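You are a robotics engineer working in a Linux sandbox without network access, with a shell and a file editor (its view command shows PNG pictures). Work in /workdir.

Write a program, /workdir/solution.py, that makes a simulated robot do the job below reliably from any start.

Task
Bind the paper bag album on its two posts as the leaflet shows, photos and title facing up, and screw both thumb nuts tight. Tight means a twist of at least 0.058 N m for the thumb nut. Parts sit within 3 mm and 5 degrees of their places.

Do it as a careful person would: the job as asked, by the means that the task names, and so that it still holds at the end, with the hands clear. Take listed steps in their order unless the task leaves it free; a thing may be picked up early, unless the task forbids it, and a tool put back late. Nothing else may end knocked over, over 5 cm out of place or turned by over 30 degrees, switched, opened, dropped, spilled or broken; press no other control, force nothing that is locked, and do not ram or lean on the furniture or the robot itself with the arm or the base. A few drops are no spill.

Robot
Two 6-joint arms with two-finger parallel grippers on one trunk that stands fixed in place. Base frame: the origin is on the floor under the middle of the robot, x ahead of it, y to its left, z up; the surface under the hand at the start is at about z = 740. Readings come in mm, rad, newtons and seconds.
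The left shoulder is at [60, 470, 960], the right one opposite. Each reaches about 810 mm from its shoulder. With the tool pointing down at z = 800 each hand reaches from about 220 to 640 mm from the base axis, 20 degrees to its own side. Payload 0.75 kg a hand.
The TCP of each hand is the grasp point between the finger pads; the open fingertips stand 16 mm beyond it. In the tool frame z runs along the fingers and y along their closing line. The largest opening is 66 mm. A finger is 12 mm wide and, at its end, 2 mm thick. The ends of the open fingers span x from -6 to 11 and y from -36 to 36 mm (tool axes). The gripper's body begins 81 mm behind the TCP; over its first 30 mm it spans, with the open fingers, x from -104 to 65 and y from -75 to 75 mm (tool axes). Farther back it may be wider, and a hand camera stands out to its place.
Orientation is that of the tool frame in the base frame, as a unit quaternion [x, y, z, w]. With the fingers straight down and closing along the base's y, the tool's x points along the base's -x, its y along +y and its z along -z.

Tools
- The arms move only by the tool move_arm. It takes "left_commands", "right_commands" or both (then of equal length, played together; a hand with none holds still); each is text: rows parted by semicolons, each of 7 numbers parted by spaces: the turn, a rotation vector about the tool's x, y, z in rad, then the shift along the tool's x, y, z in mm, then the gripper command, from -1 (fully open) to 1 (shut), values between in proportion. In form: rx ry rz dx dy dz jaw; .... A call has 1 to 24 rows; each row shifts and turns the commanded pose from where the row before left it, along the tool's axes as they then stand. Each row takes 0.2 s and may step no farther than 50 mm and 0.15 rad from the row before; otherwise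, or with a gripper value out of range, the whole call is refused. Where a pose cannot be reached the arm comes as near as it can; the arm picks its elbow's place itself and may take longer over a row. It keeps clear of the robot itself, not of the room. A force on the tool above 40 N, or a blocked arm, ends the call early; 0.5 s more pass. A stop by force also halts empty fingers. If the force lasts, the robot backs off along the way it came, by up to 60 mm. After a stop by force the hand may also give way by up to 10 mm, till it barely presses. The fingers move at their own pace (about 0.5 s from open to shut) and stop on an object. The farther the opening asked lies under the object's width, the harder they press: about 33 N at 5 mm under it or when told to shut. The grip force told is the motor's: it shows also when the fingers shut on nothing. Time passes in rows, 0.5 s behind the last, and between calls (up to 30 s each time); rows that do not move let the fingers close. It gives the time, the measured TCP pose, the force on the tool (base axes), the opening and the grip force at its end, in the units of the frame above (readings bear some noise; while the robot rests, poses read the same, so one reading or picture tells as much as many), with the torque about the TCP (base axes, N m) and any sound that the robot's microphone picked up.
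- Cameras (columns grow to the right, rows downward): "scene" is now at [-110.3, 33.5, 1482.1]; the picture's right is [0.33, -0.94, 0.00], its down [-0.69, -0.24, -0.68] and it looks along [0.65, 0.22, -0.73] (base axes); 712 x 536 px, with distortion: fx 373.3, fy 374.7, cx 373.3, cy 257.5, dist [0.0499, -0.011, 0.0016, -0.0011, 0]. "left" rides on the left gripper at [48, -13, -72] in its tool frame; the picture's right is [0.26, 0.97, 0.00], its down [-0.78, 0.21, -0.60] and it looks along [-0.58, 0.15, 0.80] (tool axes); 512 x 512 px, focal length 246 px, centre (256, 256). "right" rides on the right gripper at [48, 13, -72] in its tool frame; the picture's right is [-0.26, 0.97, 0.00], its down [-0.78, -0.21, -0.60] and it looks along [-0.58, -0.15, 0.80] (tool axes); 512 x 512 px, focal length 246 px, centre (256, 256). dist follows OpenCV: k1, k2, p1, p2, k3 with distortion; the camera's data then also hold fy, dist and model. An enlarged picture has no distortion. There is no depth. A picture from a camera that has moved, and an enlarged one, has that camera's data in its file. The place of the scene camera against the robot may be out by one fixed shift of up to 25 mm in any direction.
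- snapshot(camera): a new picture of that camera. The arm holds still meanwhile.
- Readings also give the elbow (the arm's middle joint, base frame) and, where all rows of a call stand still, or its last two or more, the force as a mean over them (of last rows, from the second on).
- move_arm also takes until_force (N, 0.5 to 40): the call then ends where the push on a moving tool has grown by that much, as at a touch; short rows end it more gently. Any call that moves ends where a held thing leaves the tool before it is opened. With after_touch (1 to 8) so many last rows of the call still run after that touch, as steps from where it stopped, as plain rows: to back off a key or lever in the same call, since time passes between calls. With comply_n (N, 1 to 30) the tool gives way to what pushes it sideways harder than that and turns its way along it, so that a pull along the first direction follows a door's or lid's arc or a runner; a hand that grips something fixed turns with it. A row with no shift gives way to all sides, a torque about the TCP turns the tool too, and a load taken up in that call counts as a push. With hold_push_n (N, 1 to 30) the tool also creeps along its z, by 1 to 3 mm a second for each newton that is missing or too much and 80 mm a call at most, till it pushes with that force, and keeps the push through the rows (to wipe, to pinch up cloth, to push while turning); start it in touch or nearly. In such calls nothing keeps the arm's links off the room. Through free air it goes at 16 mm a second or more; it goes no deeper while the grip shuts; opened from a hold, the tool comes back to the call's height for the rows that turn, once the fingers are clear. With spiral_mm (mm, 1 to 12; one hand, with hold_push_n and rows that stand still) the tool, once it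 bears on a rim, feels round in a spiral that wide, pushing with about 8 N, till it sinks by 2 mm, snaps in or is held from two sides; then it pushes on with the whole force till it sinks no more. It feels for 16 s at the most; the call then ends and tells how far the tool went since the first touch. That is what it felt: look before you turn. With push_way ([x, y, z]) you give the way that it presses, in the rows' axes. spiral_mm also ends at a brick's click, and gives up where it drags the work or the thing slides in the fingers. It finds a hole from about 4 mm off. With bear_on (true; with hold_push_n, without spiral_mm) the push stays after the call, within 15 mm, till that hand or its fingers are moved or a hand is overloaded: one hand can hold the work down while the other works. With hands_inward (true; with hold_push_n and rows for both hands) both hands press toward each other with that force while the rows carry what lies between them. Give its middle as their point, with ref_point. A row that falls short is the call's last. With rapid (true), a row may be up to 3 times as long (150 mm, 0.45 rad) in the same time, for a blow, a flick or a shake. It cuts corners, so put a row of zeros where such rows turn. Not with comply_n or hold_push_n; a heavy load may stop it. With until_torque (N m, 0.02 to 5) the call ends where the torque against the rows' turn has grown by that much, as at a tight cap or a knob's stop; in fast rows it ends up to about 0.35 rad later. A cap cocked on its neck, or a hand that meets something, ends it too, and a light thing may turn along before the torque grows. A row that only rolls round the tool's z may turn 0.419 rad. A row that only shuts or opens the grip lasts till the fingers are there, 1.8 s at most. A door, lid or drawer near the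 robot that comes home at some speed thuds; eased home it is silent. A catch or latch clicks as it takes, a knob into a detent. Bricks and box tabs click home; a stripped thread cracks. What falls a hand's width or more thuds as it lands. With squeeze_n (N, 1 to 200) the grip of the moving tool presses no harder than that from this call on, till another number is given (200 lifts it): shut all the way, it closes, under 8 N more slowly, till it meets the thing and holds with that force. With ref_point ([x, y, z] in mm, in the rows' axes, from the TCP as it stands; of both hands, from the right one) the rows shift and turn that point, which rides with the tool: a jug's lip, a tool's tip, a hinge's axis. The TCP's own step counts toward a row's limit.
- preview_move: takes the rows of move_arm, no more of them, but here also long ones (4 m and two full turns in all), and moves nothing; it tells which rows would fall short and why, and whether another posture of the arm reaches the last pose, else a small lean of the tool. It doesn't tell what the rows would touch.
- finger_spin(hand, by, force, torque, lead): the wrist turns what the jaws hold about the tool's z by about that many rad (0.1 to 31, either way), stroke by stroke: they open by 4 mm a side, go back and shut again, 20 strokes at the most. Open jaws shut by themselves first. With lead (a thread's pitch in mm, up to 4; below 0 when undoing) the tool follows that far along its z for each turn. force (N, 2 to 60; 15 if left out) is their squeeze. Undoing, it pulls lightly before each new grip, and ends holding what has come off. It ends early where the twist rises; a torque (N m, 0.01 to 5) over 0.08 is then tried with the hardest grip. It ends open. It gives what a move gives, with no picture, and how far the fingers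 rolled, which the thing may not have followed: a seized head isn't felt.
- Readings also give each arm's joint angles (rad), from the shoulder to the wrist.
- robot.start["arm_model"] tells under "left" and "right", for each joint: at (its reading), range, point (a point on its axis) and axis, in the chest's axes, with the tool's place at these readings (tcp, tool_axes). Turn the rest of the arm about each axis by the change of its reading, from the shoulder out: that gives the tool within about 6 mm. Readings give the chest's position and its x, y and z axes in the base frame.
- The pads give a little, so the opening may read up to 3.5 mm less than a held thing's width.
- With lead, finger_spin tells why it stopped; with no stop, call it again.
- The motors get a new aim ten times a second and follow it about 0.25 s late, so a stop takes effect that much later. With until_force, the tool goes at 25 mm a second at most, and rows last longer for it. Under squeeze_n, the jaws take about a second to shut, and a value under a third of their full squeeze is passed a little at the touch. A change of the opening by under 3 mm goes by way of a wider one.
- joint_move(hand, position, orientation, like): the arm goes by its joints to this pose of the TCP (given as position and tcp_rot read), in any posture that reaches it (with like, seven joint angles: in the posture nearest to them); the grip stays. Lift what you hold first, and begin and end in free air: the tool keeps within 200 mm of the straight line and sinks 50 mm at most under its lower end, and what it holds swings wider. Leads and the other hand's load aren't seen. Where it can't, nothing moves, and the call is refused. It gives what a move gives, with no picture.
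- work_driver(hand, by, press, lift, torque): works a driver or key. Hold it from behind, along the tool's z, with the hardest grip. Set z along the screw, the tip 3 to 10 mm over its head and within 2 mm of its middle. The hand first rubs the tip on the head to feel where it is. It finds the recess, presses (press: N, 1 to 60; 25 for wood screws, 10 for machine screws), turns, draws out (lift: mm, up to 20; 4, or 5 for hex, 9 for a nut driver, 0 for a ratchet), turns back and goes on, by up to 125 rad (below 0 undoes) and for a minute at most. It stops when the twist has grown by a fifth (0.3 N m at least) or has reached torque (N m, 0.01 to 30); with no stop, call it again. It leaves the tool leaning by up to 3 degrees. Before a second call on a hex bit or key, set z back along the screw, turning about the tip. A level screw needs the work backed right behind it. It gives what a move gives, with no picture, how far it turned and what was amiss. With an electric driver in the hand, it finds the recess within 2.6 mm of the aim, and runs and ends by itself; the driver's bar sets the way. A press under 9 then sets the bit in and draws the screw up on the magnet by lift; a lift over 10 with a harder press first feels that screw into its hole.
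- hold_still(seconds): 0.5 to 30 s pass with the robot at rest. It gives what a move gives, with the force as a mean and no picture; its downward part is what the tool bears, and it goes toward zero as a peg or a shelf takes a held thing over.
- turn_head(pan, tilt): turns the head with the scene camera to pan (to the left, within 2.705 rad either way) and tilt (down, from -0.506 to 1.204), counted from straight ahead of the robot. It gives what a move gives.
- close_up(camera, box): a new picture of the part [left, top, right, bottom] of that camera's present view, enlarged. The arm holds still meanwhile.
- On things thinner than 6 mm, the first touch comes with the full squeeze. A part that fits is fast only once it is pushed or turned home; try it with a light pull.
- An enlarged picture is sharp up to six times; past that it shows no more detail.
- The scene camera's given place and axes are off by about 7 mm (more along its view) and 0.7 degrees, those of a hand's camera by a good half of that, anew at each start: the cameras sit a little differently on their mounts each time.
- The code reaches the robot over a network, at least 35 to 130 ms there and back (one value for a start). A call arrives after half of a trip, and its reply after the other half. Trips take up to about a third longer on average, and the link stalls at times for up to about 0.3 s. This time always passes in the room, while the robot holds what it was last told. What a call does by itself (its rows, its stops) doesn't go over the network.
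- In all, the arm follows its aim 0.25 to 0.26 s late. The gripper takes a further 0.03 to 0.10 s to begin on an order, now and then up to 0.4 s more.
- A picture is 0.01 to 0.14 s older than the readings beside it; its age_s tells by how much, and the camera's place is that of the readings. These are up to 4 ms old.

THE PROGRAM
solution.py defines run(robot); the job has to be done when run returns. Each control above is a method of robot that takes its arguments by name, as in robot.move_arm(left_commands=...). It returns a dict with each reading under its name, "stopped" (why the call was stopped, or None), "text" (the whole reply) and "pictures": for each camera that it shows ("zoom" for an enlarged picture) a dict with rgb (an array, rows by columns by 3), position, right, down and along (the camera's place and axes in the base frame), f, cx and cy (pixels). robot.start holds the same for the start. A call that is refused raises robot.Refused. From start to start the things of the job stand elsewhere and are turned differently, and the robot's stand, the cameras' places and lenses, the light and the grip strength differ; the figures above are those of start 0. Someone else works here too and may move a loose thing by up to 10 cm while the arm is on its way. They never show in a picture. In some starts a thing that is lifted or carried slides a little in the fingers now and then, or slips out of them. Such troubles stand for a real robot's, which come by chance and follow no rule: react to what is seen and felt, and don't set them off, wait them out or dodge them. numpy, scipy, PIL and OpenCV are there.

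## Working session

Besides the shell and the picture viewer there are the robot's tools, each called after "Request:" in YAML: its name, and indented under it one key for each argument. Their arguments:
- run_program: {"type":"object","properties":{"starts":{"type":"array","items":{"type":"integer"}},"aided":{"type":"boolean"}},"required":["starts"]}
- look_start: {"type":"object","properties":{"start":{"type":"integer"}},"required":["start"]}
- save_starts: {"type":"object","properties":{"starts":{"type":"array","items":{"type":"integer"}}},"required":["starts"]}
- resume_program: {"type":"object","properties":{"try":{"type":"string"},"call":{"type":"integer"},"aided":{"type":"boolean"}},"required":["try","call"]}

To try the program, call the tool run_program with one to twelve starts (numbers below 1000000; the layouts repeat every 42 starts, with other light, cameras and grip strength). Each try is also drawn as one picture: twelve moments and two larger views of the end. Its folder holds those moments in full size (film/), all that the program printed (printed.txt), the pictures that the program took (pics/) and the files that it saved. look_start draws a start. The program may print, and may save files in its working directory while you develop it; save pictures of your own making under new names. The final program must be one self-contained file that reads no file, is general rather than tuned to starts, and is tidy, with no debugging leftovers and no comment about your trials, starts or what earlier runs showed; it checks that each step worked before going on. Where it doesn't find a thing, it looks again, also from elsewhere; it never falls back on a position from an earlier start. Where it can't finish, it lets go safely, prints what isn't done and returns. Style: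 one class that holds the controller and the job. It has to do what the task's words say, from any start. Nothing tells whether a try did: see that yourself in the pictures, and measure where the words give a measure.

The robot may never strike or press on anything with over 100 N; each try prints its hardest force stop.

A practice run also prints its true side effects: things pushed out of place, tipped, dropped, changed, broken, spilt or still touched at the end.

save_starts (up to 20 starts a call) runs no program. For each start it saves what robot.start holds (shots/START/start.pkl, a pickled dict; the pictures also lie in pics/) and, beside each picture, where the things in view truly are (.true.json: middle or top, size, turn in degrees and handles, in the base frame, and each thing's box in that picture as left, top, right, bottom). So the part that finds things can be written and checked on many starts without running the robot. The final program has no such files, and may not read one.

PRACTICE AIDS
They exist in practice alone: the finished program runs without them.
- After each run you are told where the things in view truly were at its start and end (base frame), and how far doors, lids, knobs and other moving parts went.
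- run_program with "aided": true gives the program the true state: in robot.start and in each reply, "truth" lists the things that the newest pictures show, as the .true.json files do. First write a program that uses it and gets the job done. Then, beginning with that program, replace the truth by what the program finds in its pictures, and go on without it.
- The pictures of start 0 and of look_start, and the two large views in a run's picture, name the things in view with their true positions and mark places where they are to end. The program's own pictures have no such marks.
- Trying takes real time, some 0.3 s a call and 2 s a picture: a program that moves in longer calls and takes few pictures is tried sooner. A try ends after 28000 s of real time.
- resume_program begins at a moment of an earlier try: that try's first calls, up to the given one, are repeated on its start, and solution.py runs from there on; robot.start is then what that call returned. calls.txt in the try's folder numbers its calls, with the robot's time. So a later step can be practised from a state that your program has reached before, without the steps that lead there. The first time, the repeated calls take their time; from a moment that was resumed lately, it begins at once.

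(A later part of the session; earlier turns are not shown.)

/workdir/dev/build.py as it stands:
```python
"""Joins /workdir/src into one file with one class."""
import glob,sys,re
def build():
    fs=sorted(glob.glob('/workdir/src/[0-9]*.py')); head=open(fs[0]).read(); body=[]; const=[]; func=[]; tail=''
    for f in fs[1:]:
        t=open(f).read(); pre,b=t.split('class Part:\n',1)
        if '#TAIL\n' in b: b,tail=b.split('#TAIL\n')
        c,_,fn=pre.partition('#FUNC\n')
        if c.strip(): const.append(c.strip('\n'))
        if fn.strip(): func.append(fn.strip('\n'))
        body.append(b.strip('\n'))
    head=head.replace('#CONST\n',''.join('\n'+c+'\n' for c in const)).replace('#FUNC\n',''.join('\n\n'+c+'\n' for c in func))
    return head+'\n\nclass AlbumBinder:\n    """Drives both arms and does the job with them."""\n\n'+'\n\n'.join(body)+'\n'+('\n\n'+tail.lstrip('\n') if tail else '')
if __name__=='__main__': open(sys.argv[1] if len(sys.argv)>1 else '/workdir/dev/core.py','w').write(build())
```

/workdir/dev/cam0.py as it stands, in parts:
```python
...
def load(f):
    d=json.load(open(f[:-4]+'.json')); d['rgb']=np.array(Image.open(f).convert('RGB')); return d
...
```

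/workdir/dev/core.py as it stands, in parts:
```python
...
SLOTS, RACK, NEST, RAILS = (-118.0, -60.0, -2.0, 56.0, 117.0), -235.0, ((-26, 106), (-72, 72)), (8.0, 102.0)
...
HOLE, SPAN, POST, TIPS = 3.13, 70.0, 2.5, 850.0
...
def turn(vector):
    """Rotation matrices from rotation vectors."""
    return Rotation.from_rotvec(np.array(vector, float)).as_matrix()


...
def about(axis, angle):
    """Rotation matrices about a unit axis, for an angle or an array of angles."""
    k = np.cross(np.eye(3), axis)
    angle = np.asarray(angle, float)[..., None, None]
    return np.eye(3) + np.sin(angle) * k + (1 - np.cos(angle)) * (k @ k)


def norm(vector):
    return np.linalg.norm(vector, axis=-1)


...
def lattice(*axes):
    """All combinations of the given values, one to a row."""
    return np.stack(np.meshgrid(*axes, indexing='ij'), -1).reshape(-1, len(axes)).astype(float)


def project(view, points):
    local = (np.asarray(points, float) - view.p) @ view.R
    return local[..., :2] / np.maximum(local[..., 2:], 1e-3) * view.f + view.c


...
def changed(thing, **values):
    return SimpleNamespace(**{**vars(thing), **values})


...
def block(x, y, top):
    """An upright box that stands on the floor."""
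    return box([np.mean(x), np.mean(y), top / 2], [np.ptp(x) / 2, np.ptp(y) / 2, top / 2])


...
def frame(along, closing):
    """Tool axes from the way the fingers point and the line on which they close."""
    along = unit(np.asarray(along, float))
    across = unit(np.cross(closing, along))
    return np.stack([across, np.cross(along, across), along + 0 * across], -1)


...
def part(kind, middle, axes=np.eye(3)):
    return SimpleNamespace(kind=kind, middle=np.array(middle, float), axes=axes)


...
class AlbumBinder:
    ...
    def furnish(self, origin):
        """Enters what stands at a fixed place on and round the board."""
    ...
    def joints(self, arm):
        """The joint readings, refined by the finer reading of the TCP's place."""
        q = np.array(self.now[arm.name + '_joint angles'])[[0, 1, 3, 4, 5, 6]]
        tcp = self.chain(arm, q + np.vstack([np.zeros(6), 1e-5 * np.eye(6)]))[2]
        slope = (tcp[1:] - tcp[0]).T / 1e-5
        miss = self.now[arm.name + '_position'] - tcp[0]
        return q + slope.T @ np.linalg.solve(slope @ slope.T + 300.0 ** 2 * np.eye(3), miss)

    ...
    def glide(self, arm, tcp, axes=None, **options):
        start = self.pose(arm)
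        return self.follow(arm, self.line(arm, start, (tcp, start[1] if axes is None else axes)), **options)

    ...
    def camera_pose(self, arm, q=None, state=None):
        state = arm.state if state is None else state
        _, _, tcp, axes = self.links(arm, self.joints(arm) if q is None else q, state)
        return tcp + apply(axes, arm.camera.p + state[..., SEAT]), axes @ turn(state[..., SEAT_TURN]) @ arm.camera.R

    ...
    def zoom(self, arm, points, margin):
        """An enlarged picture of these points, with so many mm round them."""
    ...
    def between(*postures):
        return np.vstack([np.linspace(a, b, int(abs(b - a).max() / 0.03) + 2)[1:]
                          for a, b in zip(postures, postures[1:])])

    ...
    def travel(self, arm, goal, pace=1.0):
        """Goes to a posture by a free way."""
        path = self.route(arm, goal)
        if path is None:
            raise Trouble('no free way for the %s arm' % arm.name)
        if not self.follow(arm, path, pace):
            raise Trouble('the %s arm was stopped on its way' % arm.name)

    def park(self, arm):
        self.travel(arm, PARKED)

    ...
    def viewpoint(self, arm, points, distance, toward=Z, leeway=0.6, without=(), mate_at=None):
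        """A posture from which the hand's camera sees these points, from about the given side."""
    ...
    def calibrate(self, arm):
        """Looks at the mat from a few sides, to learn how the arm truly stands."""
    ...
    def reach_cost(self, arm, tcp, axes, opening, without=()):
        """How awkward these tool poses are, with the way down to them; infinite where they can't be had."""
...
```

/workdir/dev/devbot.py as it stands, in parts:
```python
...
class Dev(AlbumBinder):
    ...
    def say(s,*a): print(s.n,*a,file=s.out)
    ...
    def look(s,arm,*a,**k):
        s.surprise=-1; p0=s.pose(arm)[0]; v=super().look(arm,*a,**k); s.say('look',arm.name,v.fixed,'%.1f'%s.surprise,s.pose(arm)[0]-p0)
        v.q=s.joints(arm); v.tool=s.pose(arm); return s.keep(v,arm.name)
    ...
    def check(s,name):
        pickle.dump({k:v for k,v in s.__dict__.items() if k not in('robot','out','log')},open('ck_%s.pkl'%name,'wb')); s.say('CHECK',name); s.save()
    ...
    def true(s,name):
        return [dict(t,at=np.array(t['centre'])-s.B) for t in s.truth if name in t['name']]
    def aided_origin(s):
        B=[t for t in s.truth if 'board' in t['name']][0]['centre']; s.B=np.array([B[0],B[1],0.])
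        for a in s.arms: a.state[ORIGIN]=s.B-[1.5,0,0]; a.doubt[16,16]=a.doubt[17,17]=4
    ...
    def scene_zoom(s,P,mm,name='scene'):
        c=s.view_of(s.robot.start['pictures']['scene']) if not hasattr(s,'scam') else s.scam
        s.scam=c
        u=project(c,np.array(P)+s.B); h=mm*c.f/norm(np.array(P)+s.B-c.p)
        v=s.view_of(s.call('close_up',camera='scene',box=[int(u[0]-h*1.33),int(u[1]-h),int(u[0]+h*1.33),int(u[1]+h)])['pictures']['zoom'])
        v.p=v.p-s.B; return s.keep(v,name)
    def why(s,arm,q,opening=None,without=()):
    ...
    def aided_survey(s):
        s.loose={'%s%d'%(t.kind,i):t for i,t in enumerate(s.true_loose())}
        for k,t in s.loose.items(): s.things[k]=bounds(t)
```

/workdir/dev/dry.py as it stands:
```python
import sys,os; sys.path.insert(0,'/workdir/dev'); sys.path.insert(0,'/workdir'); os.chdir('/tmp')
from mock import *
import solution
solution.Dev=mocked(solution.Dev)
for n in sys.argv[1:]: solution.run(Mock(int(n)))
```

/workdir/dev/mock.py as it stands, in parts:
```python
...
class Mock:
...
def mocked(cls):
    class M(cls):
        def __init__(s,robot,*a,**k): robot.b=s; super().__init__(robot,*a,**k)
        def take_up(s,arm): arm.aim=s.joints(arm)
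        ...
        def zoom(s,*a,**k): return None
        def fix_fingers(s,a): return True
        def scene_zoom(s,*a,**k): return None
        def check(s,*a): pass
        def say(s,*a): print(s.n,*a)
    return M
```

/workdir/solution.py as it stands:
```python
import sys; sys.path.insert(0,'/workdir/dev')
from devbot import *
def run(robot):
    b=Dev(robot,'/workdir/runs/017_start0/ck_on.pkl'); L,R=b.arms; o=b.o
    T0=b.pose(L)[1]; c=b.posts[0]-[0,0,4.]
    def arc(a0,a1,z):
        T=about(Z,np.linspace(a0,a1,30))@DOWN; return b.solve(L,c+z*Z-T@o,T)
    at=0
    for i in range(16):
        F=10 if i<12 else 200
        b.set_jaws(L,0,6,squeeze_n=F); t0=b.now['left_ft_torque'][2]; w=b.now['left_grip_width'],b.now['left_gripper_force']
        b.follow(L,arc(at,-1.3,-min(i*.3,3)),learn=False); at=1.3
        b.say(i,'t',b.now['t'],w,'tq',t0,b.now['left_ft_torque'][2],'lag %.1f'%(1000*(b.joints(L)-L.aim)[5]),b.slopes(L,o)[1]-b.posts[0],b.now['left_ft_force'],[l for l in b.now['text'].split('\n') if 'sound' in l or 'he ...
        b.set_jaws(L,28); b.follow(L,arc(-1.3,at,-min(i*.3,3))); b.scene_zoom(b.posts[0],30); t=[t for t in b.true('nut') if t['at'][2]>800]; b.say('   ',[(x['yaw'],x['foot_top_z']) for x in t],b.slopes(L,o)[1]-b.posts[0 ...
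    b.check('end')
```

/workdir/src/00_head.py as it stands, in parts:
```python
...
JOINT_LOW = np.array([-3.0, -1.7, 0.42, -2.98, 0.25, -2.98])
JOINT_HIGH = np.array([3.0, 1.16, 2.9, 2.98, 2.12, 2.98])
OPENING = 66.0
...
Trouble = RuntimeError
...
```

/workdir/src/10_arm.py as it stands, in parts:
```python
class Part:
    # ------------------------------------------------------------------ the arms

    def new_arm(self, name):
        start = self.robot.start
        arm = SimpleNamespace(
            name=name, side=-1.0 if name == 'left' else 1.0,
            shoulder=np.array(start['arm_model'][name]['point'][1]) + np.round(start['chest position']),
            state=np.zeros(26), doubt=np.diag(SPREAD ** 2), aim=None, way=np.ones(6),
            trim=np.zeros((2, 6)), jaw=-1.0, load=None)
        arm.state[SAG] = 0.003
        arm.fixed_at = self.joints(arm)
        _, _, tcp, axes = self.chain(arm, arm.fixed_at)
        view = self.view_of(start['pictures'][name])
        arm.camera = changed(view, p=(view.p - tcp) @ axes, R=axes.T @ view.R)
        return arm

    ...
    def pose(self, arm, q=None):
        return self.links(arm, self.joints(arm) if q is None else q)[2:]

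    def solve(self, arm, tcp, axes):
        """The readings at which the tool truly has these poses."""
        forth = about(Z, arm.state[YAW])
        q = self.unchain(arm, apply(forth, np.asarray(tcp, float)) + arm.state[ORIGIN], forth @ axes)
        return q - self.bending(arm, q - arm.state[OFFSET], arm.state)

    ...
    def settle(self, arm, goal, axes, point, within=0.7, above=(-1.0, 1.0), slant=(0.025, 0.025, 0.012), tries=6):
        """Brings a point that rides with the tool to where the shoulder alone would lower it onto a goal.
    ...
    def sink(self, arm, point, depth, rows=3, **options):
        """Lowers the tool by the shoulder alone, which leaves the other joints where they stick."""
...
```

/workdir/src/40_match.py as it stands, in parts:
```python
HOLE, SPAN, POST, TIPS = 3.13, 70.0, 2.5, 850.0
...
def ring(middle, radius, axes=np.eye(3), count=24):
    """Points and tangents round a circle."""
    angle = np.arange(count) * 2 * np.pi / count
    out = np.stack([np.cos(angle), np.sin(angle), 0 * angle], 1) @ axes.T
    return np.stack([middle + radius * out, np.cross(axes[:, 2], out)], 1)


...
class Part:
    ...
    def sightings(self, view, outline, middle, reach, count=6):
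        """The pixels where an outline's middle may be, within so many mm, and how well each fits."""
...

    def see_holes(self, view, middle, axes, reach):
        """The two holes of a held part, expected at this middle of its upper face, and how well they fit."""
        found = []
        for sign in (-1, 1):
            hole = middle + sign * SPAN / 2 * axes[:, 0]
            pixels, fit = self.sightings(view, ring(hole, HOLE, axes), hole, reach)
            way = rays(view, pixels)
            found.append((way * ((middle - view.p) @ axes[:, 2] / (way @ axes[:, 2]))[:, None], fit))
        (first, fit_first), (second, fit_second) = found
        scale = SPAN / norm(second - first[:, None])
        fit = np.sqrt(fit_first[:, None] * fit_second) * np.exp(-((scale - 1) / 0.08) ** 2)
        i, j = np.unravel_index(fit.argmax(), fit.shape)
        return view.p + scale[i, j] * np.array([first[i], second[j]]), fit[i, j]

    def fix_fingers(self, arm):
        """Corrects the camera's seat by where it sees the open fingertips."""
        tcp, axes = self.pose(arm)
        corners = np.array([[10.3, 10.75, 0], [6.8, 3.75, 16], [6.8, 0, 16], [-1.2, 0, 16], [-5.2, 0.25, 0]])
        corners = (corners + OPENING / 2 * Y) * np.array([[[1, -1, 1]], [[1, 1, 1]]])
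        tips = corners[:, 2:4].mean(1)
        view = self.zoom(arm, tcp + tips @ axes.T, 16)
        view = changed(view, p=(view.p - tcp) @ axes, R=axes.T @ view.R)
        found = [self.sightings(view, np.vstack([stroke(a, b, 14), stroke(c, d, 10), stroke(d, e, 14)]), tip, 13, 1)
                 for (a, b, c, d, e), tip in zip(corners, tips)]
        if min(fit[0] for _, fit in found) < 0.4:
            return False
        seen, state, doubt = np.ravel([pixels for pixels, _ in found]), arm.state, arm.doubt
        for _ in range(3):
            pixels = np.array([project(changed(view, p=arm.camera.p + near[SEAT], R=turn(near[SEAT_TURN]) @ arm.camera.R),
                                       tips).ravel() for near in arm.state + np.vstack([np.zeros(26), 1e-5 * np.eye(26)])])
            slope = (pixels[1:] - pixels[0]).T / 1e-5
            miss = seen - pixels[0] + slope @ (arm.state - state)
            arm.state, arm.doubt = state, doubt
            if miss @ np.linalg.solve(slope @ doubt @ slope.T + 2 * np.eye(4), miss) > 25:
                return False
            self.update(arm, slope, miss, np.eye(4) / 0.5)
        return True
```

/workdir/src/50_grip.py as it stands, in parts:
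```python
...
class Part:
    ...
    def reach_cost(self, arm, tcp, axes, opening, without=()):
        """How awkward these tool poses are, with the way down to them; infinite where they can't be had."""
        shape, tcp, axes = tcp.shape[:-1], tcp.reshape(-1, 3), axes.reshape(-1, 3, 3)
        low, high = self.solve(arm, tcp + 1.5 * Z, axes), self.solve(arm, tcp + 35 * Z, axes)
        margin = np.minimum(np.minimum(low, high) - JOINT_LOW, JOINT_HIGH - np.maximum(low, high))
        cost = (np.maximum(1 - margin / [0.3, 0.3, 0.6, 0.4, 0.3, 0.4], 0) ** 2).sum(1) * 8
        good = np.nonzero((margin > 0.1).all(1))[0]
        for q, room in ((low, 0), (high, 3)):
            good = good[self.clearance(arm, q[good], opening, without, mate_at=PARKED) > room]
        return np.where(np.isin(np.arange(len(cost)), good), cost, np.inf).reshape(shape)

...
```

```bash
cd /workdir
cp /tmp/t1.py dev/feas.py
python3 - <<'EOF'
p='/workdir/src/40_match.py'; t=open(p).read()
a=t.index("    def see_holes"); b=t.index("    def fix_fingers")
t=t[:a]+'''    def see_holes(self, view, thing, pivot, spread, reach):
        """The pose of a sheet or strip by its two holes, and how well they fit.

        The spread tells how far it may be shifted along its own axes and turned about them at the pivot.
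        """
        def moved(change):
            axes = thing.axes @ turn(change[..., 3:])
            middle = pivot + change[..., :3] @ thing.axes.T + axes @ ((thing.middle - pivot) @ thing.axes)
            return changed(thing, middle=middle, axes=axes)

        def slopes(change):
            pixels = project(view, holes(moved(change + np.vstack([np.zeros(6), np.diag(spread) * 1e-3])))).reshape(7, 4)
            return pixels[0], (pixels[1:] - pixels[0]).T / 1e-3

        (first, fit_first), (second, fit_second) = [self.sightings(view, ring(hole, HOLE, thing.axes), hole, reach)
                                                    for hole in holes(thing)]
        i, j = lattice(range(len(first)), range(len(second))).astype(int).T
        if not len(i):
            return thing, 0.0
        seen, change = np.c_[first[i], second[j]], np.zeros(6)
        noise = (0.2 * view.f / norm(thing.middle - view.p)) ** 2 * np.eye(4)
        pixels, slope = slopes(change)
        odd = (np.linalg.solve(slope @ slope.T + 4 * noise, (seen - pixels).T).T * (seen - pixels)).sum(1)
        fit = np.sqrt(fit_first[i] * fit_second[j]) * np.exp(-odd / 60)
        for _ in range(3):
            miss = seen[fit.argmax()] - pixels + slope @ (change / spread)
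            change = spread * (slope.T @ np.linalg.solve(slope @ slope.T + noise, miss))
            pixels, slope = slopes(change)
        return moved(change), fit.max()

'''+t[b:]
t=t.replace('''class Part:''','''

def holes(thing):
    """The middles of the two holes in the upper face of a sheet or a strip."""
    return thing.middle[..., None, :] + np.array([[-SPAN / 2, 0, 2], [SPAN / 2, 0, 2]]) @ np.swapaxes(thing.axes, -1, -2)
class Part:''',1)
open(p,'w').write(t)
EOF
cat > src/60_hold.py <<'EOF'
PAD = np.array([3.5, 0.0, 12.0])
# How far a held part may be from where it is thought to be: along its own axes, then about them.
SLACK = {'sheet': np.array([3, 3, 0.8, 0.025, 0.025, 0.1]), 'strip': np.array([4, 0.5, 0.8, 0.04, 0.07, 0.02])}
#FUNC
def tool_for(thing, held):
    """The tool's pose that gives a held thing this pose."""
    axes = thing.axes @ held.axes.T
    return thing.middle - axes @ held.middle, axes


def corners(kind):
    """Points on a part's outline, in its own frame."""
    if kind == 'sheet':
        return lattice(np.linspace(-58, 58, 7), np.linspace(-115, 11, 7), [-3, 3])
    return lattice(np.linspace(-55, 55, 8), [-8, 8], [-2]) if kind == 'strip' else lattice([-7, 7], [-7, 7], [-6, 6])
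class Part:
    # ------------------------------------------------------------ held things

    def carried(self, arm):
        """The pose of what the hand holds."""
        tcp, axes = self.pose(arm)
        return part(arm.held.kind, tcp + axes @ arm.held.middle, axes @ arm.held.axes)

    def attach(self, arm, thing):
        """Notes that the hand holds a thing that has this pose now."""
        tcp, axes = self.pose(arm)
        arm.held = part(thing.kind, (thing.middle - tcp) @ axes, axes.T @ thing.axes)
        arm.load = arm.held.middle + corners(thing.kind) @ arm.held.axes.T

    def width(self, arm):
        return self.now[arm.name + '_grip_width']

    def fix_load(self, arm, eye, reach):
        """Finds how the held sheet or strip lies in the fingers, by the camera of the given arm."""
        thing, (tcp, axes) = self.carried(arm), self.pose(arm)
        view = self.zoom(eye, holes(thing), reach + 5)
        thing, fit = self.see_holes(view, thing, tcp + axes @ PAD, SLACK[thing.kind], reach)
        if fit > 0.3:
            self.attach(arm, thing)
        return fit > 0.3

    def seat(self, kind, z, tilt=0.0):
        """The pose of a sheet or a strip with its holes round the posts."""
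        along = self.posts[1] - self.posts[0]
        return part(kind, [*self.posts.mean(0)[:2], z], about(Z, np.arctan2(along[1], along[0])) @ about(X, -tilt))

    def align(self, arm, goal, **limits):
        return self.settle(arm, goal.middle, goal.axes @ arm.held.axes.T, arm.held.middle, **limits)

    def lower(self, arm, z):
        """Lowers the held part's middle to a height by the shoulder."""
        return self.sink(arm, arm.held.middle, self.carried(arm).middle[2] - z)
EOF
sed -i 's/trim=np.zeros((2, 6)), jaw=-1.0, load=None)/trim=np.zeros((2, 6)), jaw=-1.0, held=None, load=None)/' src/10_arm.py
python3 dev/build.py; cat runs/014_start0/solution.py; cat runs/013_start0/solution.py; cat runs/012_start0/solution.py
```

```text
import sys; sys.path.insert(0,'/workdir/dev')
from devbot import *
def run(robot):
    b=Dev(robot,'/workdir/runs/013_start0/ck_hover.pkl'); L,R=b.arms; b.top=807
    b.posts=np.array([[5.1,52,850],[75.1,52,850]])
    o,A=b.inh; o=o+4*A[:,2]
    def obs(reach=6):
        nonlocal o,A
        p,T=b.pose(R); v=b.zoom(L,b.posts,20); H,fit=b.see_holes(v,p+T@o,T@A,reach)
        b.say('holes',(H-b.posts).ravel(),'%.2f'%fit,'pred',p+T@o-b.posts.mean(0),'F',b.now['right_ft_force'],b.now['right_ft_torque'],b.now['right_grip_width'])
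        return H
    def learn(H):
        nonlocal o,A
        p,T=b.pose(R); n=T@A[:,2]; ex=unit(H[1]-H[0]); o=T.T@(H.mean(0)-p); A=T.T@np.stack([ex,np.cross(n,ex),n],1)
    def goal(h,tilt=-5):
        T=about(X,D(tilt))@A.T; return b.posts.mean(0)+h*Z-T@o,T
    learn(obs(15))
    for i in range(2):
        b.glide(R,*goal(8),pace=.3); b.settle(R,*goal(8),o,within=(.6,.6,1.5),tries=3); learn(obs())
    for h in (5,2,-1,-4,-8,-14):
        b.glide(R,*goal(h),pace=.1,learn=False); obs()
    b.scene_zoom([30,0,850],90)
    b.check('in')
    b.glide(R,*goal(-28,-3),pace=.2,learn=False); obs(); b.scene_zoom([30,0,850],90)
    b.set_jaws(R,14); b.scene_zoom([30,0,850],90)
    p,T=b.pose(R); b.glide(R,p-45*T[:,2],pace=.4); b.scene_zoom([30,0,850],90); b.zoom(L,b.posts,20)
    b.check('done')
import sys; sys.path.insert(0,'/workdir/dev')
from devbot import *
def run(robot):
    b=Dev(robot); b.aided_origin(); b.furnish(b.B); L,R=b.arms
    for a in b.arms: b.take_up(a)
    b.park(R)
    b.calibrate(L); b.park(L); b.calibrate(R)
    b.check('cal')
    a=D(60); G=frame([0,np.sin(a),-np.cos(a)],X); g=np.array([55,-277,867.])
    b.say(b.solve(R,g,G),b.solve(R,g,G@about(Z,np.pi)))
    b.travel(R,b.solve(R,g-50*G[:,2],G)); b.look(R); b.zoom(R,[g],40)
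    b.set_jaws(R,30); b.glide(R,g,G); b.settle(R,g,G,within=(1,1,1),tries=2); b.look(R,fix=False)
    b.set_jaws(R,0,5); b.state(R,'grip'); b.look(R,fix=False)
    p,A=b.pose(R)
    # page frame: origin between the holes on the underside, axes as in the album
    P=np.stack([Y,-Z,-X],1); o=np.array([59,-235,767.])
    inh=(A.T@(o-p),A.T@P); R.load=inh[0]+lattice([-55,0,55],[9,-50,-113],[0])@inh[1].T
    b.glide(R,p+40*Z,G,pace=0.4); b.state(R,'up'); b.things.pop('slot3')
    b.glide(R,p+150*Z,G); b.scene_zoom(p+100*Z+[0,45,0],80)
    T=about(X,D(-5))@inh[1].T; t=b.posts.mean(0)+[0,0,8]-T@inh[0]
    b.say(b.solve(R,t,T),b.why(R,b.solve(R,t+20*Z,T)),b.why(R,b.solve(R,t,T)),b.pose(L),b.why(R,b.joints(R)))
    b.travel(L,b.viewpoint(L,b.posts,170,mate_at=b.solve(R,t+20*Z,T),without=('post0','post1'))); b.look(L); b.zoom(L,b.posts,25)
    b.travel(R,b.solve(R,t+20*Z,T)); b.glide(R,t,T); b.say(b.settle(R,t,T,inh[0],tries=2))
    b.look(L,fix=False); b.zoom(L,b.posts,25); b.look(R); b.scene_zoom([30,0,850],90)
    b.inh=inh; b.T=T; b.t=t
    b.check('hover')
import sys; sys.path.insert(0,'/workdir/dev')
from devbot import *
def run(robot):
    b=Dev(robot); b.aided_origin(); b.furnish(b.B); L,R=b.arms
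    for a in b.arms: b.take_up(a)
    b.park(R)
    b.calibrate(L); b.park(L); b.calibrate(R)
    b.check('cal')
    a=D(60); G=frame([0,np.sin(a),-np.cos(a)],X); g=np.array([55,-277,867.])
    b.say(b.solve(R,g,G),b.solve(R,g,G@about(Z,np.pi)))
    b.travel(R,b.solve(R,g-50*G[:,2],G)); b.look(R); b.zoom(R,[g],40)
    b.set_jaws(R,30); b.glide(R,g,G); b.settle(R,g,G,within=(1,1,1),tries=2); b.look(R,fix=False)
    b.set_jaws(R,0,5); b.state(R,'grip'); b.look(R,fix=False)
    p,A=b.pose(R)
    # page frame: origin between the holes on the underside, axes as in the album
    P=np.stack([Y,-Z,-X],1); o=np.array([59,-235,767.])
    inh=(A.T@(o-p),A.T@P); R.load=inh[0]+lattice([-55,0,55],[9,-50,-113],[0])@inh[1].T
    b.glide(R,p+40*Z,G,pace=0.4); b.state(R,'up'); b.things.pop('slot3')
    b.glide(R,p+150*Z,G); b.scene_zoom(p+100*Z+[0,45,0],80)
    T=about(X,D(-5))@inh[1].T; t=b.posts.mean(0)+[0,0,8]-T@inh[0]
    b.say(b.solve(R,t,T),b.why(R,b.solve(R,t+20*Z,T)),b.why(R,b.solve(R,t,T)),b.pose(L),b.why(R,b.joints(R)))
    b.travel(L,b.viewpoint(L,b.posts,170,mate_at=b.solve(R,t+20*Z,T),without=('post0','post1'))); b.look(L); b.zoom(L,b.posts,25)
    b.travel(R,b.solve(R,t+20*Z,T)); b.glide(R,t,T); b.say(b.settle(R,t,T,inh[0],tries=2))
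    b.look(L,fix=False); b.zoom(L,b.posts,25); b.look(R); b.scene_zoom([30,0,850],90)
    b.inh=inh; b.T=T; b.t=t
    b.check('hover')
```

```bash
cd /workdir; cat > src/70_sheets.py <<'EOF'
#FUNC
class Part:
    # ------------------------------------------------------- pages and cover

    def plan_sheet(self, slot):
        """A sheet as it stands in the rack, and how the right hand holds it best: by its free corner."""
        arm, cover = self.right, slot == 4
        sheet = part('sheet', [SLOTS[slot], RACK, 770 if cover else 767], np.stack([Y, -Z, -X], 1))
        slant, side = lattice(np.radians(np.arange(35, 81, 5)), [1, -1]).T
        axes = frame(np.outer(np.sin(slant), Y) - np.outer(np.cos(slant), Z), np.outer(side, X))
        tcp = sheet.middle + [0, -45 if cover else -42, 103 if cover else 100] + 0 * axes[..., 2]
        grips = [part('sheet', (sheet.middle - p) @ R, R.T @ sheet.axes) for p, R in zip(tcp, axes)]
        seat = self.seat('sheet', TIPS - 4, 0.12)
        over, turned = map(np.array, zip(*[tool_for(seat, grip) for grip in grips]))
        cost = (self.reach_cost(arm, tcp, axes, 28, ['sheet%d' % slot]) + self.reach_cost(arm, over, turned, 12, ['stack'])
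                + self.reach_cost(arm, over - 45 * turned[..., 2], turned, 12) + 3 * abs(slant - 1.05) - side)
        self.cost = cost
        return sheet, grips[cost.argmin()]
EOF
python3 dev/build.py; cat > /tmp/t4.py <<'EOF'
import sys,os,time; sys.path.insert(0,'/workdir/dev'); os.chdir('/tmp')
from mock import *
from devbot import *
seen=set()
for n in range(42):
    b=mocked(Dev)(Mock(n)); b.aided_origin(); b.furnish(b.B); b.aided_survey(); out=[]
    for slot in (3,0,2,1,4):
        s,g=b.plan_sheet(slot); i=b.cost.argmin(); out.append('%d%s:%.1f'%(35+5*(i//2),'+-'[i%2],b.cost.min())); del b.things['sheet%d'%slot]
    q=b.solve(b.right,*tool_for(b.seat('sheet',860,.1),g))
    v=b.viewpoint(b.left,b.posts,170,mate_at=q,without=('post0','post1'))
    if tuple(b.B) not in seen or 'inf' in str(out): print(n,b.B[:2],*out,q,None if v is None else (b.camera_pose(b.left,v)[0]-b.posts.mean(0)).round())
    seen.add(tuple(b.B))
EOF
python3 /tmp/t4.py
```

```text
0 [465. 180.] 35+:inf 35+:inf 35+:inf 35+:inf 45+:5.2 [ 1.06  1.02  1.19 -2.66  0.63  1.12] [  1.   0. 165.]
1 [465. 180.] 35+:inf 35+:inf 35+:inf 35+:inf 45+:5.2 [ 1.06  1.02  1.19 -2.66  0.63  1.12] [  1.   0. 165.]
2 [415. 130.] 55+:-0.4 55+:-0.4 55+:-0.4 55+:-0.4 55+:-0.5 [ 1.17  0.89  1.51 -2.41  0.91  1.02] [  1.   0. 165.]
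3 [465. 180.] 35+:inf 35+:inf 35+:inf 35+:inf 45+:5.2 [ 1.06  1.02  1.19 -2.66  0.63  1.12] [  0.  -0. 165.]
4 [465. -20.] 65+:-0.7 65+:-0.7 65+:-0.7 65+:-0.7 65+:-0.7 [ 0.97  0.73  1.93 -2.54  1.12  1.21] [ -0.   0. 169.]
5 [515. -20.] 65+:-0.6 65+:-0.6 65+:-0.6 65+:-0.6 65+:2.6 [ 0.87  0.78  1.8  -2.63  1.02  1.21] [ -1.   5. 170.]
6 [515.  30.] 65+:-0.7 65+:-0.7 65+:-0.7 65+:-0.7 60+:2.4 [ 0.9   0.83  1.65 -2.65  0.92  1.19] [ -0.   0. 169.]
7 [465. 130.] 55+:0.4 55+:0.4 55+:0.4 55+:0.4 55+:0.2 [ 1.08  0.94  1.39 -2.48  0.82  1.02] [  1.   0. 165.]
8 [465.  80.] 60+:-0.9 60+:-0.9 60+:-0.9 60+:-0.9 60+:-0.9 [ 1.06  0.86  1.58 -2.46  0.94  1.07] [  0.  -0. 165.]
11 [465. 180.] 35+:inf 35+:inf 35+:inf 35+:inf 45+:5.2 [ 1.06  1.02  1.19 -2.66  0.63  1.12] [  1.   0. 165.]
12 [465. 180.] 35+:inf 35+:inf 35+:inf 35+:inf 45+:5.2 [ 1.06  1.02  1.19 -2.66  0.63  1.12] [  1.   0. 165.]
13 [465.  30.] 60+:-1.0 60+:-1.0 60+:-1.0 60+:-1.0 60+:-1.0 [ 1.    0.78  1.79 -2.57  1.02  1.19] [  0.  -0. 165.]
14 [465. -70.] 70+:-0.5 70+:-0.5 70+:-0.5 70+:-0.5 65+:-0.4 [ 0.88  0.67  2.09 -2.66  1.2   1.31] [ -1.   5. 170.]
17 [415. -70.] 60+:-0.2 60+:0.9 60+:-0.2 60+:-0.2 55+:4.9 [ 0.91  0.61  2.26 -2.83  1.26  1.41] [ -2.   5. 163.]
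21 [515.  80.] 60+:-0.2 60+:-0.2 60+:-0.2 60+:-0.2 60+:4.2 [ 0.97  0.92  1.44 -2.52  0.84  1.06] [ -0.   0. 169.]
37 [415.  80.] 60+:-1.0 60+:-0.4 60+:-1.0 60+:-1.0 55+:-0.7 [ 1.12  0.79  1.74 -2.52  1.    1.15] [  1.   0. 165.]
40 [515. -70.] 70+:-0.4 70+:-0.5 70+:-0.5 70+:-0.5 35+:2.2 [0.51 0.7  1.94 2.62 1.05 1.75] [ -1.   2. 199.]
```

```bash
cd /workdir; python3 - <<'EOF'
import pickle
s=pickle.load(open('shots/0/start.pkl','rb')); print(s['arm_model']['right']['range'])
EOF
cat runs/013_start0/out.txt | tail -12; cat runs/014_start0/out.txt
```

```text
[[-3.05433, 3.05433], [-1.81514, 1.22173], [0.0, 0.0], [0.03491, 3.10669], [-3.05433, 3.05433], [-1.8326, 2.19911], [-3.05433, 3.05433]]
23 look right False -1.0 [0. 0. 0.]
24 grip right t 40.4 [  55.57 -276.85  866.59] z [-0.    0.87 -0.5 ] w 6.6 33.0 F [-4.6, -2.6, 1.8]
25 look right False -1.0 [0. 0. 0.]
26 up right t 41.8 [  55.58 -277.02  899.  ] z [-0.01  0.86 -0.51] w 6.6 33.1 F [0.6, -0.1, -4.6]
28 [ 1.15  1.13  0.97 -2.18  0.77  0.69] {'mate': 925.0, 'slot0': 16.6, 'slot1': 16.1} {'mate': 925.0, 'post0': 19.4, 'post1': 19.4, 'slot0': 15.2, 'slot1': 16.1} [array([ -55.89,  310.27, 1110.86]), array([[-0.98, -0.02,  0.22],
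       [-0.01,  1.  ,  0.04],
       [-0.22,  0.04, -0.98]])] {'mate': 925.0}
30 look left True 0.8 [-0.58 -0.69  0.  ]
37 [-0.33 -0.26  2.13]
38 look left False -1.0 [0. 0. 0.]
40 look right False -1.0 [-0.71  0.44 -0.34]
41 CHECK hover
42 holes [ 5.99  0.18  7.37  5.86 -4.15  7.46] 0.75 pred [-0.9   1.37  9.6 ] F [4.7, 7.6, -4.0] [-0.1, 0.19, 0.12] 6.6
47 holes [-0.96 -1.33  1.77 -0.96 -1.18  1.1 ] 0.76 pred [-1.31 -1.31  0.9 ] F [3.7, 11.3, -6.0] [0.16, -0.13, -0.13] 6.6
52 holes [-0.81 -0.37  2.5  -0.82 -0.91  1.71] 0.76 pred [-0.35 -0.81  2.6 ] F [5.7, 11.0, -6.9] [0.01, 0.01, -0.08] 6.6
54 holes [-1.26 -0.62  2.5  -1.26 -0.98  1.89] 0.75 pred [-1.36 -0.65  2.2 ] F [-0.4, 1.5, -3.0] [0.06, -0.02, -0.14] 6.6
56 holes [-1.38 -0.95 -1.52 -1.38 -0.96 -1.59] 0.71 pred [-1.94 -0.6  -1.22] F [-3.2, -5.6, 3.8] [-0.08, 0.18, 0.07] 6.6
58 holes [-0.92 -1.03 -5.49 -0.92 -1.3  -5.89] 0.61 pred [-1.44 -0.79 -5.42] F [-3.8, -7.4, 3.7] [0.07, -0.11, 0.06] 6.6
60 holes [ -0.92  -0.86 -10.08  -0.92  -1.   -10.61] 0.51 pred [ -1.43  -0.71 -10.06] F [-4.8, -9.9, 4.8] [0.07, -0.04, -0.04] 6.6
62 holes [  0.86  -0.82 -10.98   0.86  -0.74 -11.08] 0.47 pred [ -0.34  -0.52 -13.61] F [-3.3, -8.8, 4.7] [-0.11, 0.15, 0.17] 6.6
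64 holes [  0.44  -0.82 -18.17   0.44  -1.14 -18.22] 0.46 pred [ -0.01  -0.58 -17.04] F [-5.7, -9.3, 5.8] [-0.23, 0.43, 0.19] 6.6
65 CHECK in
67 holes [ 1.72  2.53 -8.78  1.7   2.34 -7.12] 0.52 pred [ 1.12  2.98 -7.78] F [-8.5, -15.1, 17.0] [-1.35, 1.76, 0.58] 6.6
73 CHECK done
```

```bash
cd /workdir; sed -i 's/JOINT_HIGH = np.array(\[3.0, 1.16,/JOINT_HIGH = np.array([3.0, 1.2,/' src/00_head.py
sed -i 's/good = np.nonzero((margin > 0.1).all(1))\[0\]/good = np.nonzero((margin > [0.1, 0.05, 0.1, 0.1, 0.1, 0.1]).all(1))[0]/' src/50_grip.py
python3 - <<'EOF'
p='/workdir/src/70_sheets.py'; t=open(p).read()
t=t.replace("        self.cost = cost\n","")
t+='''
    def watch_posts(self, mate_at=None):
        """Sets the left camera over the posts and measures them."""
        for distance, leeway in ((170, 0.5), (200, 1.0)):
            posture = self.viewpoint(self.left, self.posts, distance, Z, leeway, ('post0', 'post1'), mate_at)
            if posture is not None:
                self.travel(self.left, posture)
                self.look(self.left)
                if self.fix_posts(self.left):
                    return
        raise Trouble('the posts were not seen')

    def fix_posts(self, eye):
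        posts, fit = self.see_posts(self.zoom(eye, self.posts, 14), 4)
        if fit > 0.25:
            self.posts = posts
        return fit > 0.25

    def draw_sheet(self, slot, sheet, grip):
        """Takes a sheet out of the rack."""
        arm = self.right
        tcp, axes = tool_for(sheet, grip)
        self.set_jaws(arm, 30, 1)
        self.travel(arm, self.solve(arm, tcp - 50 * axes[:, 2], axes))
        self.look(arm)
        self.glide(arm, tcp, axes, pace=0.5)
        self.settle(arm, tcp, axes, np.zeros(3), 1.2, (-2, 2), tries=2)
        if not 0.8 < self.set_jaws(arm, 0, 1, squeeze_n=200) < 11:
            raise Trouble('no sheet was gripped')
        del self.things['sheet%d' % slot]
        self.attach(arm, sheet)
        self.glide(arm, tcp + 35 * Z, axes, pace=0.4)

    def thread(self, arm, eye, tilt):
        """Brings the holes of the held part over the posts and onto them."""
        kind = arm.held.kind
        for attempt in range(5):
            goal = self.seat(kind, TIPS + 1, tilt)
            self.align(arm, goal, within=1.5, above=(5, 9), tries=3)
            if not self.fix_load(arm, eye, 8):
                raise Trouble('the holes were not seen')
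            self.align(arm, goal, within=0.6, above=(3, 6))
            self.lower(arm, TIPS - 2)
            self.glide(arm, *tool_for(self.seat(kind, TIPS - 5, tilt), arm.held), pace=0.1, learn=False)
            if self.fix_load(arm, eye, 8):
                miss = holes(self.carried(arm)) - self.posts
                if (norm(miss[:, :2]) < 2).all() and (miss[:, 2] < 1).all():
                    return
            self.glide(arm, *tool_for(self.seat(kind, TIPS + 8, tilt), arm.held), pace=0.2, learn=False)
        raise Trouble('the holes did not go onto the posts')

    def bind_sheet(self, slot):
        arm, tilt = self.right, 0.15 if slot == 4 else 0.1
        sheet, grip = self.plan_sheet(slot)
        self.watch_posts(self.solve(arm, *tool_for(self.seat('sheet', TIPS + 15, tilt), grip)))
        self.draw_sheet(slot, sheet, grip)
        self.travel(arm, self.solve(arm, *tool_for(self.seat('sheet', TIPS + 18, tilt), arm.held)))
        if not self.fix_load(arm, self.left, 25):
            raise Trouble('the holes were not seen')
        self.thread(arm, self.left, tilt)
        self.set_jaws(arm, 14, 1)
        arm.held = arm.load = None
        tcp, axes = self.pose(arm)
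        self.glide(arm, tcp - 45 * axes[:, 2], axes, pace=0.4)
        self.top += 4
        self.things['stack'] = block((-18, 98), (-64, 64), self.top + 3)
'''
open(p,'w').write(t)
EOF
cat >> dev/devbot.py <<'EOF'
    def see_holes(s,view,thing,*a):
        t,fit=super().see_holes(view,thing,*a); s.say('  holes fit %.2f'%fit,'moved',(holes(t)-holes(thing)).ravel(),'rel',(holes(t)-s.posts).ravel()); return t,fit
    def see_posts(s,*a,**k):
        p,fit=super().see_posts(*a,**k); s.say('  posts fit %.2f'%fit,p[:,:2].ravel()); return p,fit
    def settle(s,*a,**k):
        n=s.n; e=super().settle(*a,**k); s.say('  settle %.2f in %d'%(e,s.n-n)); return e
    def set_jaws(s,arm,w,*a,**k):
        t=s.now['t']; r=super().set_jaws(arm,w,*a,**k); s.say('  jaws',w,'->',r,s.now[arm.name+'_gripper_force'],'dt %.1f'%(s.now['t']-t)); return r
    def show_true(s,name):
        s.say('  TRUE',[(t['at'].tolist(),t['yaw'],t['tilt'],t['foot_top_z']) for t in s.true(name) if abs(t['at'][0]-40)<70 and abs(t['at'][1])<90 and t['at'][2]>790])
EOF
python3 dev/build.py
cat > solution.py <<'EOF'
import sys; sys.path.insert(0,'/workdir/dev')
from devbot import *
def run(robot):
    b=Dev(robot); b.aided_origin(); b.furnish(b.B); L,R=b.arms
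    for a in b.arms: b.take_up(a)
    b.park(R); b.park(L); b.scene_zoom([0,0,758],330); b.aided_survey(); b.say(b.loose.keys())
    b.calibrate(L); b.park(L); b.calibrate(R)
    b.check('cal')
    b.bind_sheet(3)
    b.zoom(L,b.posts,25); b.scene_zoom([30,0,830],90); b.show_true('page')
    b.check('red')
EOF
python3 - <<'EOF'
p='/workdir/dev/mock.py'; t=open(p).read()
t=t.replace("        def fix_fingers(s,a): return True\n","""        def fix_fingers(s,a): return True
        def fix_posts(s,*a): return True
        def fix_load(s,*a): return True
        def set_jaws(s,arm,w,*a,**k): arm.jaw=1-2*w/OPENING; return w or (15 if arm is s.left else 6)
        def settle(s,arm,goal,axes,point,within=0,above=(0,0),*a,**k): s.glide(arm,goal+np.mean(above)*Z-axes@point,axes); return 0
""")
open(p,'w').write(t)
EOF
python3 dev/dry.py 0 40 17
```

```text
2 dict_keys(['strip0', 'strip1', 'strip2', 'strip3', 'nut4', 'nut5'])
20   TRUE []
2 dict_keys(['strip0', 'strip1', 'strip2', 'strip3', 'nut4', 'nut5'])Traceback (most recent call last):
  File "/workdir/dev/dry.py", line 5, in <module>
    for n in sys.argv[1:]: solution.run(Mock(int(n)))
                           ~~~~~~~~~~~~^^^^^^^^^^^^^^
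  File "/workdir/solution.py", line 9, in run
    b.bind_sheet(3)
    ~~~~~~~~~~~~^^^
  File "/workdir/dev/core.py", line 1099, in bind_sheet
    self.travel(arm, self.solve(arm, *tool_for(self.seat('sheet', TIPS + 18, tilt), arm.held)))
    ~~~~~~~~~~~^^^^^^^^^^^^^^^^^^^^^^^^^^^^^^^^^^^^^^^^^^^^^^^^^^^^^^^^^^^^^^^^^^^^^^^^^^^^^^^^
  File "/workdir/dev/core.py", line 728, in travel
    raise Trouble('no free way for the %s arm' % arm.name)
RuntimeError: no free way for the right arm
```

```bash
cd /workdir; cat > /tmp/t4.py <<'EOF'
import sys,os,time; sys.path.insert(0,'/workdir/dev'); os.chdir('/tmp')
from mock import *
from devbot import *
seen=set()
for n in range(42):
    b=mocked(Dev)(Mock(n)); b.aided_origin(); b.furnish(b.B); b.aided_survey(); out=[]; L,R=b.arms
    if tuple(b.B) in seen: continue
    seen.add(tuple(b.B)); b.park(L); b.park(R)
    for slot in (3,0,2,1,4):
        s,g=b.plan_sheet(slot); p,T=tool_for(s,g)
        q=b.solve(R,*tool_for(b.seat('sheet',868,.1),g))
        up=b.solve(R,p+140*Z,T); up2=b.solve(R,p+140*Z-30*T[:,2],T)
        out.append('%.2f/%.2f|%.2f'%(up[2],up2[2],q[3])); del b.things['sheet%d'%slot]
    print(n,b.B[:2],*out,up)
EOF
python3 /tmp/t4.py
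```

```text
Traceback (most recent call last):
  File "/tmp/t4.py", line 8, in <module>
    seen.add(tuple(b.B)); b.park(L); b.park(R)
                          ~~~~~~^^^
  File "/workdir/dev/core.py", line 733, in park
    self.travel(arm, PARKED)
    ~~~~~~~~~~~^^^^^^^^^^^^^
  File "/workdir/dev/core.py", line 729, in travel
    if not self.follow(arm, path, pace):
           ~~~~~~~~~~~^^^^^^^^^^^^^^^^^
  File "/workdir/dev/core.py", line 365, in follow
    done = self.send(arm, aims, None if jaw is None else [jaw] * len(aims), **options)
  File "/workdir/dev/mock.py", line 21, in send
    arm.aim=aims[-1]; arm.jaw=arm.jaw if jaws is None else jaws[-1]; s.robot.put(arm,aims[-1]); s.robot.r['t']+=0.2*len(aims)+0.5; s.now=s.robot.r; s.n+=1; return True
                                                                     ~~~~~~~~~~~^^^^^^^^^^^^^^
  File "/workdir/dev/mock.py", line 14, in put
    s.r=dict(s.r); s.r[a.name+'_joint angles']=np.insert(q,2,0); s.r[a.name+'_position']=s.b.chain(a,q)[2]
                                                                                         ~~~~~~~~~^^^^^
  File "/workdir/dev/core.py", line 253, in chain
    axes = fore @ about(Z, arm.side * q[..., 3]) @ about(Y, q[..., 4]) @ about(Z, arm.side * q[..., 5])
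                           ~~~~~~~~~^~~~~~~~~~~
TypeError: unsupported operand type(s) for *: 'float' and 'NoneType'
```

```bash
cd /workdir; sed -i 's/robot.b=s; super().__init__(robot,\*a,\*\*k)/robot.b=s; super().__init__(robot,*a,**k); [s.take_up(x) for x in s.arms]/' dev/mock.py; python3 /tmp/t4.py
```

```text
0 [465. 180.] 1.20/1.23|-2.29 1.94/1.96|-2.29 1.50/1.52|-2.29 1.74/1.76|-2.29 0.62/0.64|-2.47 [0.4  0.85 0.62 0.82 1.34 1.91]
2 [415. 130.] 1.61/1.62|-2.26 2.24/2.26|-2.26 1.85/1.86|-2.26 2.06/2.07|-2.26 1.25/1.26|-2.40 [0.32 0.52 1.25 0.99 1.19 1.58]
4 [465. -20.] 1.52/1.49|-2.54 2.24/2.22|-2.54 1.79/1.77|-2.54 2.03/2.00|-2.54 1.15/1.11|-2.54 [-0.02  0.64  1.15  1.14  1.5   1.36]
5 [515. -20.] 1.23/1.20|-2.62 2.06/2.03|-2.62 1.56/1.53|-2.62 1.83/1.80|-2.62 0.69/0.64|-2.62 [-0.02  0.89  0.69  1.14  1.58  1.55]
6 [515.  30.] 1.22/1.21|-2.50 2.05/2.04|-2.50 1.55/1.54|-2.50 1.82/1.81|-2.50 0.61/0.57|-2.65 [0.08 0.9  0.61 1.05 1.52 1.65]
7 [465. 130.] 1.32/1.33|-2.46 2.04/2.05|-2.46 1.60/1.61|-2.46 1.84/1.85|-2.46 0.90/0.91|-2.47 [0.29 0.73 0.9  0.95 1.3  1.69]
8 [465.  80.] 1.44/1.44|-2.45 2.16/2.16|-2.45 1.71/1.71|-2.45 1.95/1.95|-2.45 1.05/1.05|-2.45 [0.18 0.67 1.05 1.07 1.34 1.53]
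13 [465.  30.] 1.48/1.46|-2.57 2.20/2.19|-2.57 1.76/1.74|-2.57 1.99/1.98|-2.57 1.10/1.08|-2.57 [0.09 0.64 1.1  1.07 1.41 1.46]
14 [465. -70.] 1.52/1.48|-2.51 2.24/2.20|-2.51 1.79/1.75|-2.51 2.03/1.99|-2.51 1.14/1.10|-2.51 [-0.13  0.68  1.14  1.2   1.6   1.29]
17 [415. -70.] 1.72/1.68|-2.68 2.37/2.32|-2.68 1.96/1.92|-2.68 2.18/2.13|-2.68 1.39/1.33|-2.83 [-0.09  0.44  1.39  0.96  1.5   1.3 ]
21 [515.  80.] 1.14/1.14|-2.51 1.98/1.98|-2.51 1.48/1.48|-2.51 1.75/1.75|-2.51 0.50/0.50|-2.52 [0.17 0.96 0.5  1.03 1.48 1.74]
37 [415.  80.] 1.68/1.68|-2.37 2.32/2.32|-2.37 1.92/1.92|-2.37 2.13/2.13|-2.37 1.33/1.32|-2.51 [0.22 0.48 1.33 1.   1.25 1.5 ]
40 [515. -70.] 1.23/1.19|-2.60 2.06/2.02|-2.60 1.56/1.52|-2.60 1.83/1.79|-2.60 0.19/0.19|2.62 [0.01 1.01 0.19 0.64 1.86 1.79]
```

```bash
cd /workdir; sed -i 's/        self.glide(arm, tcp + 35 \* Z, axes, pace=0.4)/        self.glide(arm, tcp + 30 * Z, axes, pace=0.3)\n        self.glide(arm, tcp + (50 if slot == 4 else 140) * Z, axes, pace=0.7)/' src/70_sheets.py; python3 dev/build.py; python3 dev/dry.py 0 40 17
```

```text
2 dict_keys(['strip0', 'strip1', 'strip2', 'strip3', 'nut4', 'nut5'])
21   TRUE []
2 dict_keys(['strip0', 'strip1', 'strip2', 'strip3', 'nut4', 'nut5'])
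21   TRUE []
2 dict_keys(['strip0', 'strip1', 'strip2', 'strip3', 'nut4', 'nut5'])Traceback (most recent call last):
  File "/workdir/dev/dry.py", line 5, in <module>
    for n in sys.argv[1:]: solution.run(Mock(int(n)))
                           ~~~~~~~~~~~~^^^^^^^^^^^^^^
  File "/workdir/solution.py", line 9, in run
    b.bind_sheet(3)
    ~~~~~~~~~~~~^^^
  File "/workdir/dev/core.py", line 1100, in bind_sheet
    self.travel(arm, self.solve(arm, *tool_for(self.seat('sheet', TIPS + 18, tilt), arm.held)))
    ~~~~~~~~~~~^^^^^^^^^^^^^^^^^^^^^^^^^^^^^^^^^^^^^^^^^^^^^^^^^^^^^^^^^^^^^^^^^^^^^^^^^^^^^^^^
  File "/workdir/dev/core.py", line 728, in travel
    raise Trouble('no free way for the %s arm' % arm.name)
RuntimeError: no free way for the right arm
```

```bash
cd /workdir; cat > /tmp/t4.py <<'EOF'
import sys,os,time; sys.path.insert(0,'/workdir/dev'); os.chdir('/tmp')
from mock import *
from devbot import *
b=mocked(Dev)(Mock(17)); b.aided_origin(); b.furnish(b.B); b.aided_survey(); out=[]; L,R=b.arms
b.park(L); b.park(R)
try: b.bind_sheet(3)
except Exception as e: print(e)
q=b.solve(R,*tool_for(b.seat('sheet',868,.1),R.held))
print(b.joints(R),q,b.why(R,q),b.why(R,b.joints(R)),b.joints(L),b.pose(L))
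P=b.between(b.joints(R),q)[::8]
for p in P: print(p,b.why(R,p))
EOF
python3 /tmp/t4.py
```

```text
no free way for the right arm
[-0.12  0.28  1.72  1.05  1.46  1.14] [ 0.96  0.6   2.23 -2.68  1.25  1.35] {'mate': 29.1, 'post0': 15.9, 'post1': 15.9, 'sheet0': 16.1, 'sheet1': 19.1} {'mate': 925.0} [0.82 0.77 0.81 0.25 1.35 2.54] [array([ 15.51,  73.08, 937.13]), array([[ 0.18, -0.98, -0.04],
       [-0.94, -0.16, -0.31],
       [ 0.3 ,  0.09, -0.95]])]
[-0.11  0.28  1.72  1.02  1.46  1.14] {'mate': 925.0}
[-0.04  0.3   1.76  0.78  1.44  1.15] {'mate': 925.0, 'sheet2': -4.5}
[0.03 0.32 1.79 0.54 1.43 1.17] {'mate': 925.0, 'board': 12.3, 'slot1': -5.5, 'sheet1': 0.4, 'slot2': 23.9, 'sheet2': 8.8}
[0.09 0.34 1.82 0.3  1.42 1.18] {'mate': 925.0, 'table': -1.7, 'board': -19.7, 'slot0': 20.1, 'sheet0': 24.2, 'slot1': 5.2, 'sheet1': -4.4, 'sheet2': 17.4}
[0.16 0.36 1.85 0.06 1.4  1.19] {'mate': 925.0, 'table': -16.2, 'board': 1.1, 'slot0': 13.0, 'sheet0': -3.9, 'sheet1': 18.5, 'sheet2': 18.2}
[ 0.23  0.38  1.89 -0.18  1.39  1.21] {'mate': 925.0, 'table': -15.0, 'board': 18.3, 'sheet1': 22.5, 'sheet2': 12.0}
[ 0.3   0.4   1.92 -0.41  1.37  1.22] {'mate': 925.0, 'table': -0.7, 'sheet1': 3.8, 'sheet2': 0.3}
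[ 0.37  0.42  1.95 -0.65  1.36  1.23] {'mate': 925.0, 'table': 23.3, 'sheet1': 7.0, 'sheet2': -2.0}
[ 0.44  0.44  1.99 -0.89  1.35  1.25] {'mate': 925.0, 'sheet1': 4.7, 'sheet2': -9.4}
[ 0.51  0.47  2.02 -1.13  1.33  1.26] {'mate': 925.0, 'sheet1': 7.9, 'sheet2': -6.7}
[ 0.58  0.49  2.05 -1.37  1.32  1.27] {'mate': 925.0, 'sheet1': 5.7, 'sheet2': -4.7}
[ 0.65  0.51  2.08 -1.61  1.31  1.29] {'mate': 925.0, 'sheet1': 8.3, 'sheet2': -9.0, 'sheet4': 18.2}
[ 0.72  0.53  2.12 -1.85  1.29  1.3 ] {'mate': 925.0, 'sheet0': 4.5, 'sheet1': 3.6, 'sheet2': -10.3, 'sheet4': 6.9}
[ 0.78  0.55  2.15 -2.08  1.28  1.31] {'mate': 90.6, 'sheet0': -8.2, 'sheet1': -5.1, 'sheet2': -8.9, 'sheet4': 4.0}
[ 0.85  0.57  2.18 -2.32  1.27  1.33] {'mate': 51.8, 'sheet0': -8.6, 'sheet1': 5.4, 'sheet2': -1.9, 'sheet4': 4.8}
[ 0.92  0.59  2.21 -2.56  1.25  1.34] {'mate': 27.9, 'sheet0': 6.1, 'sheet1': 7.1, 'sheet2': 16.5}
```

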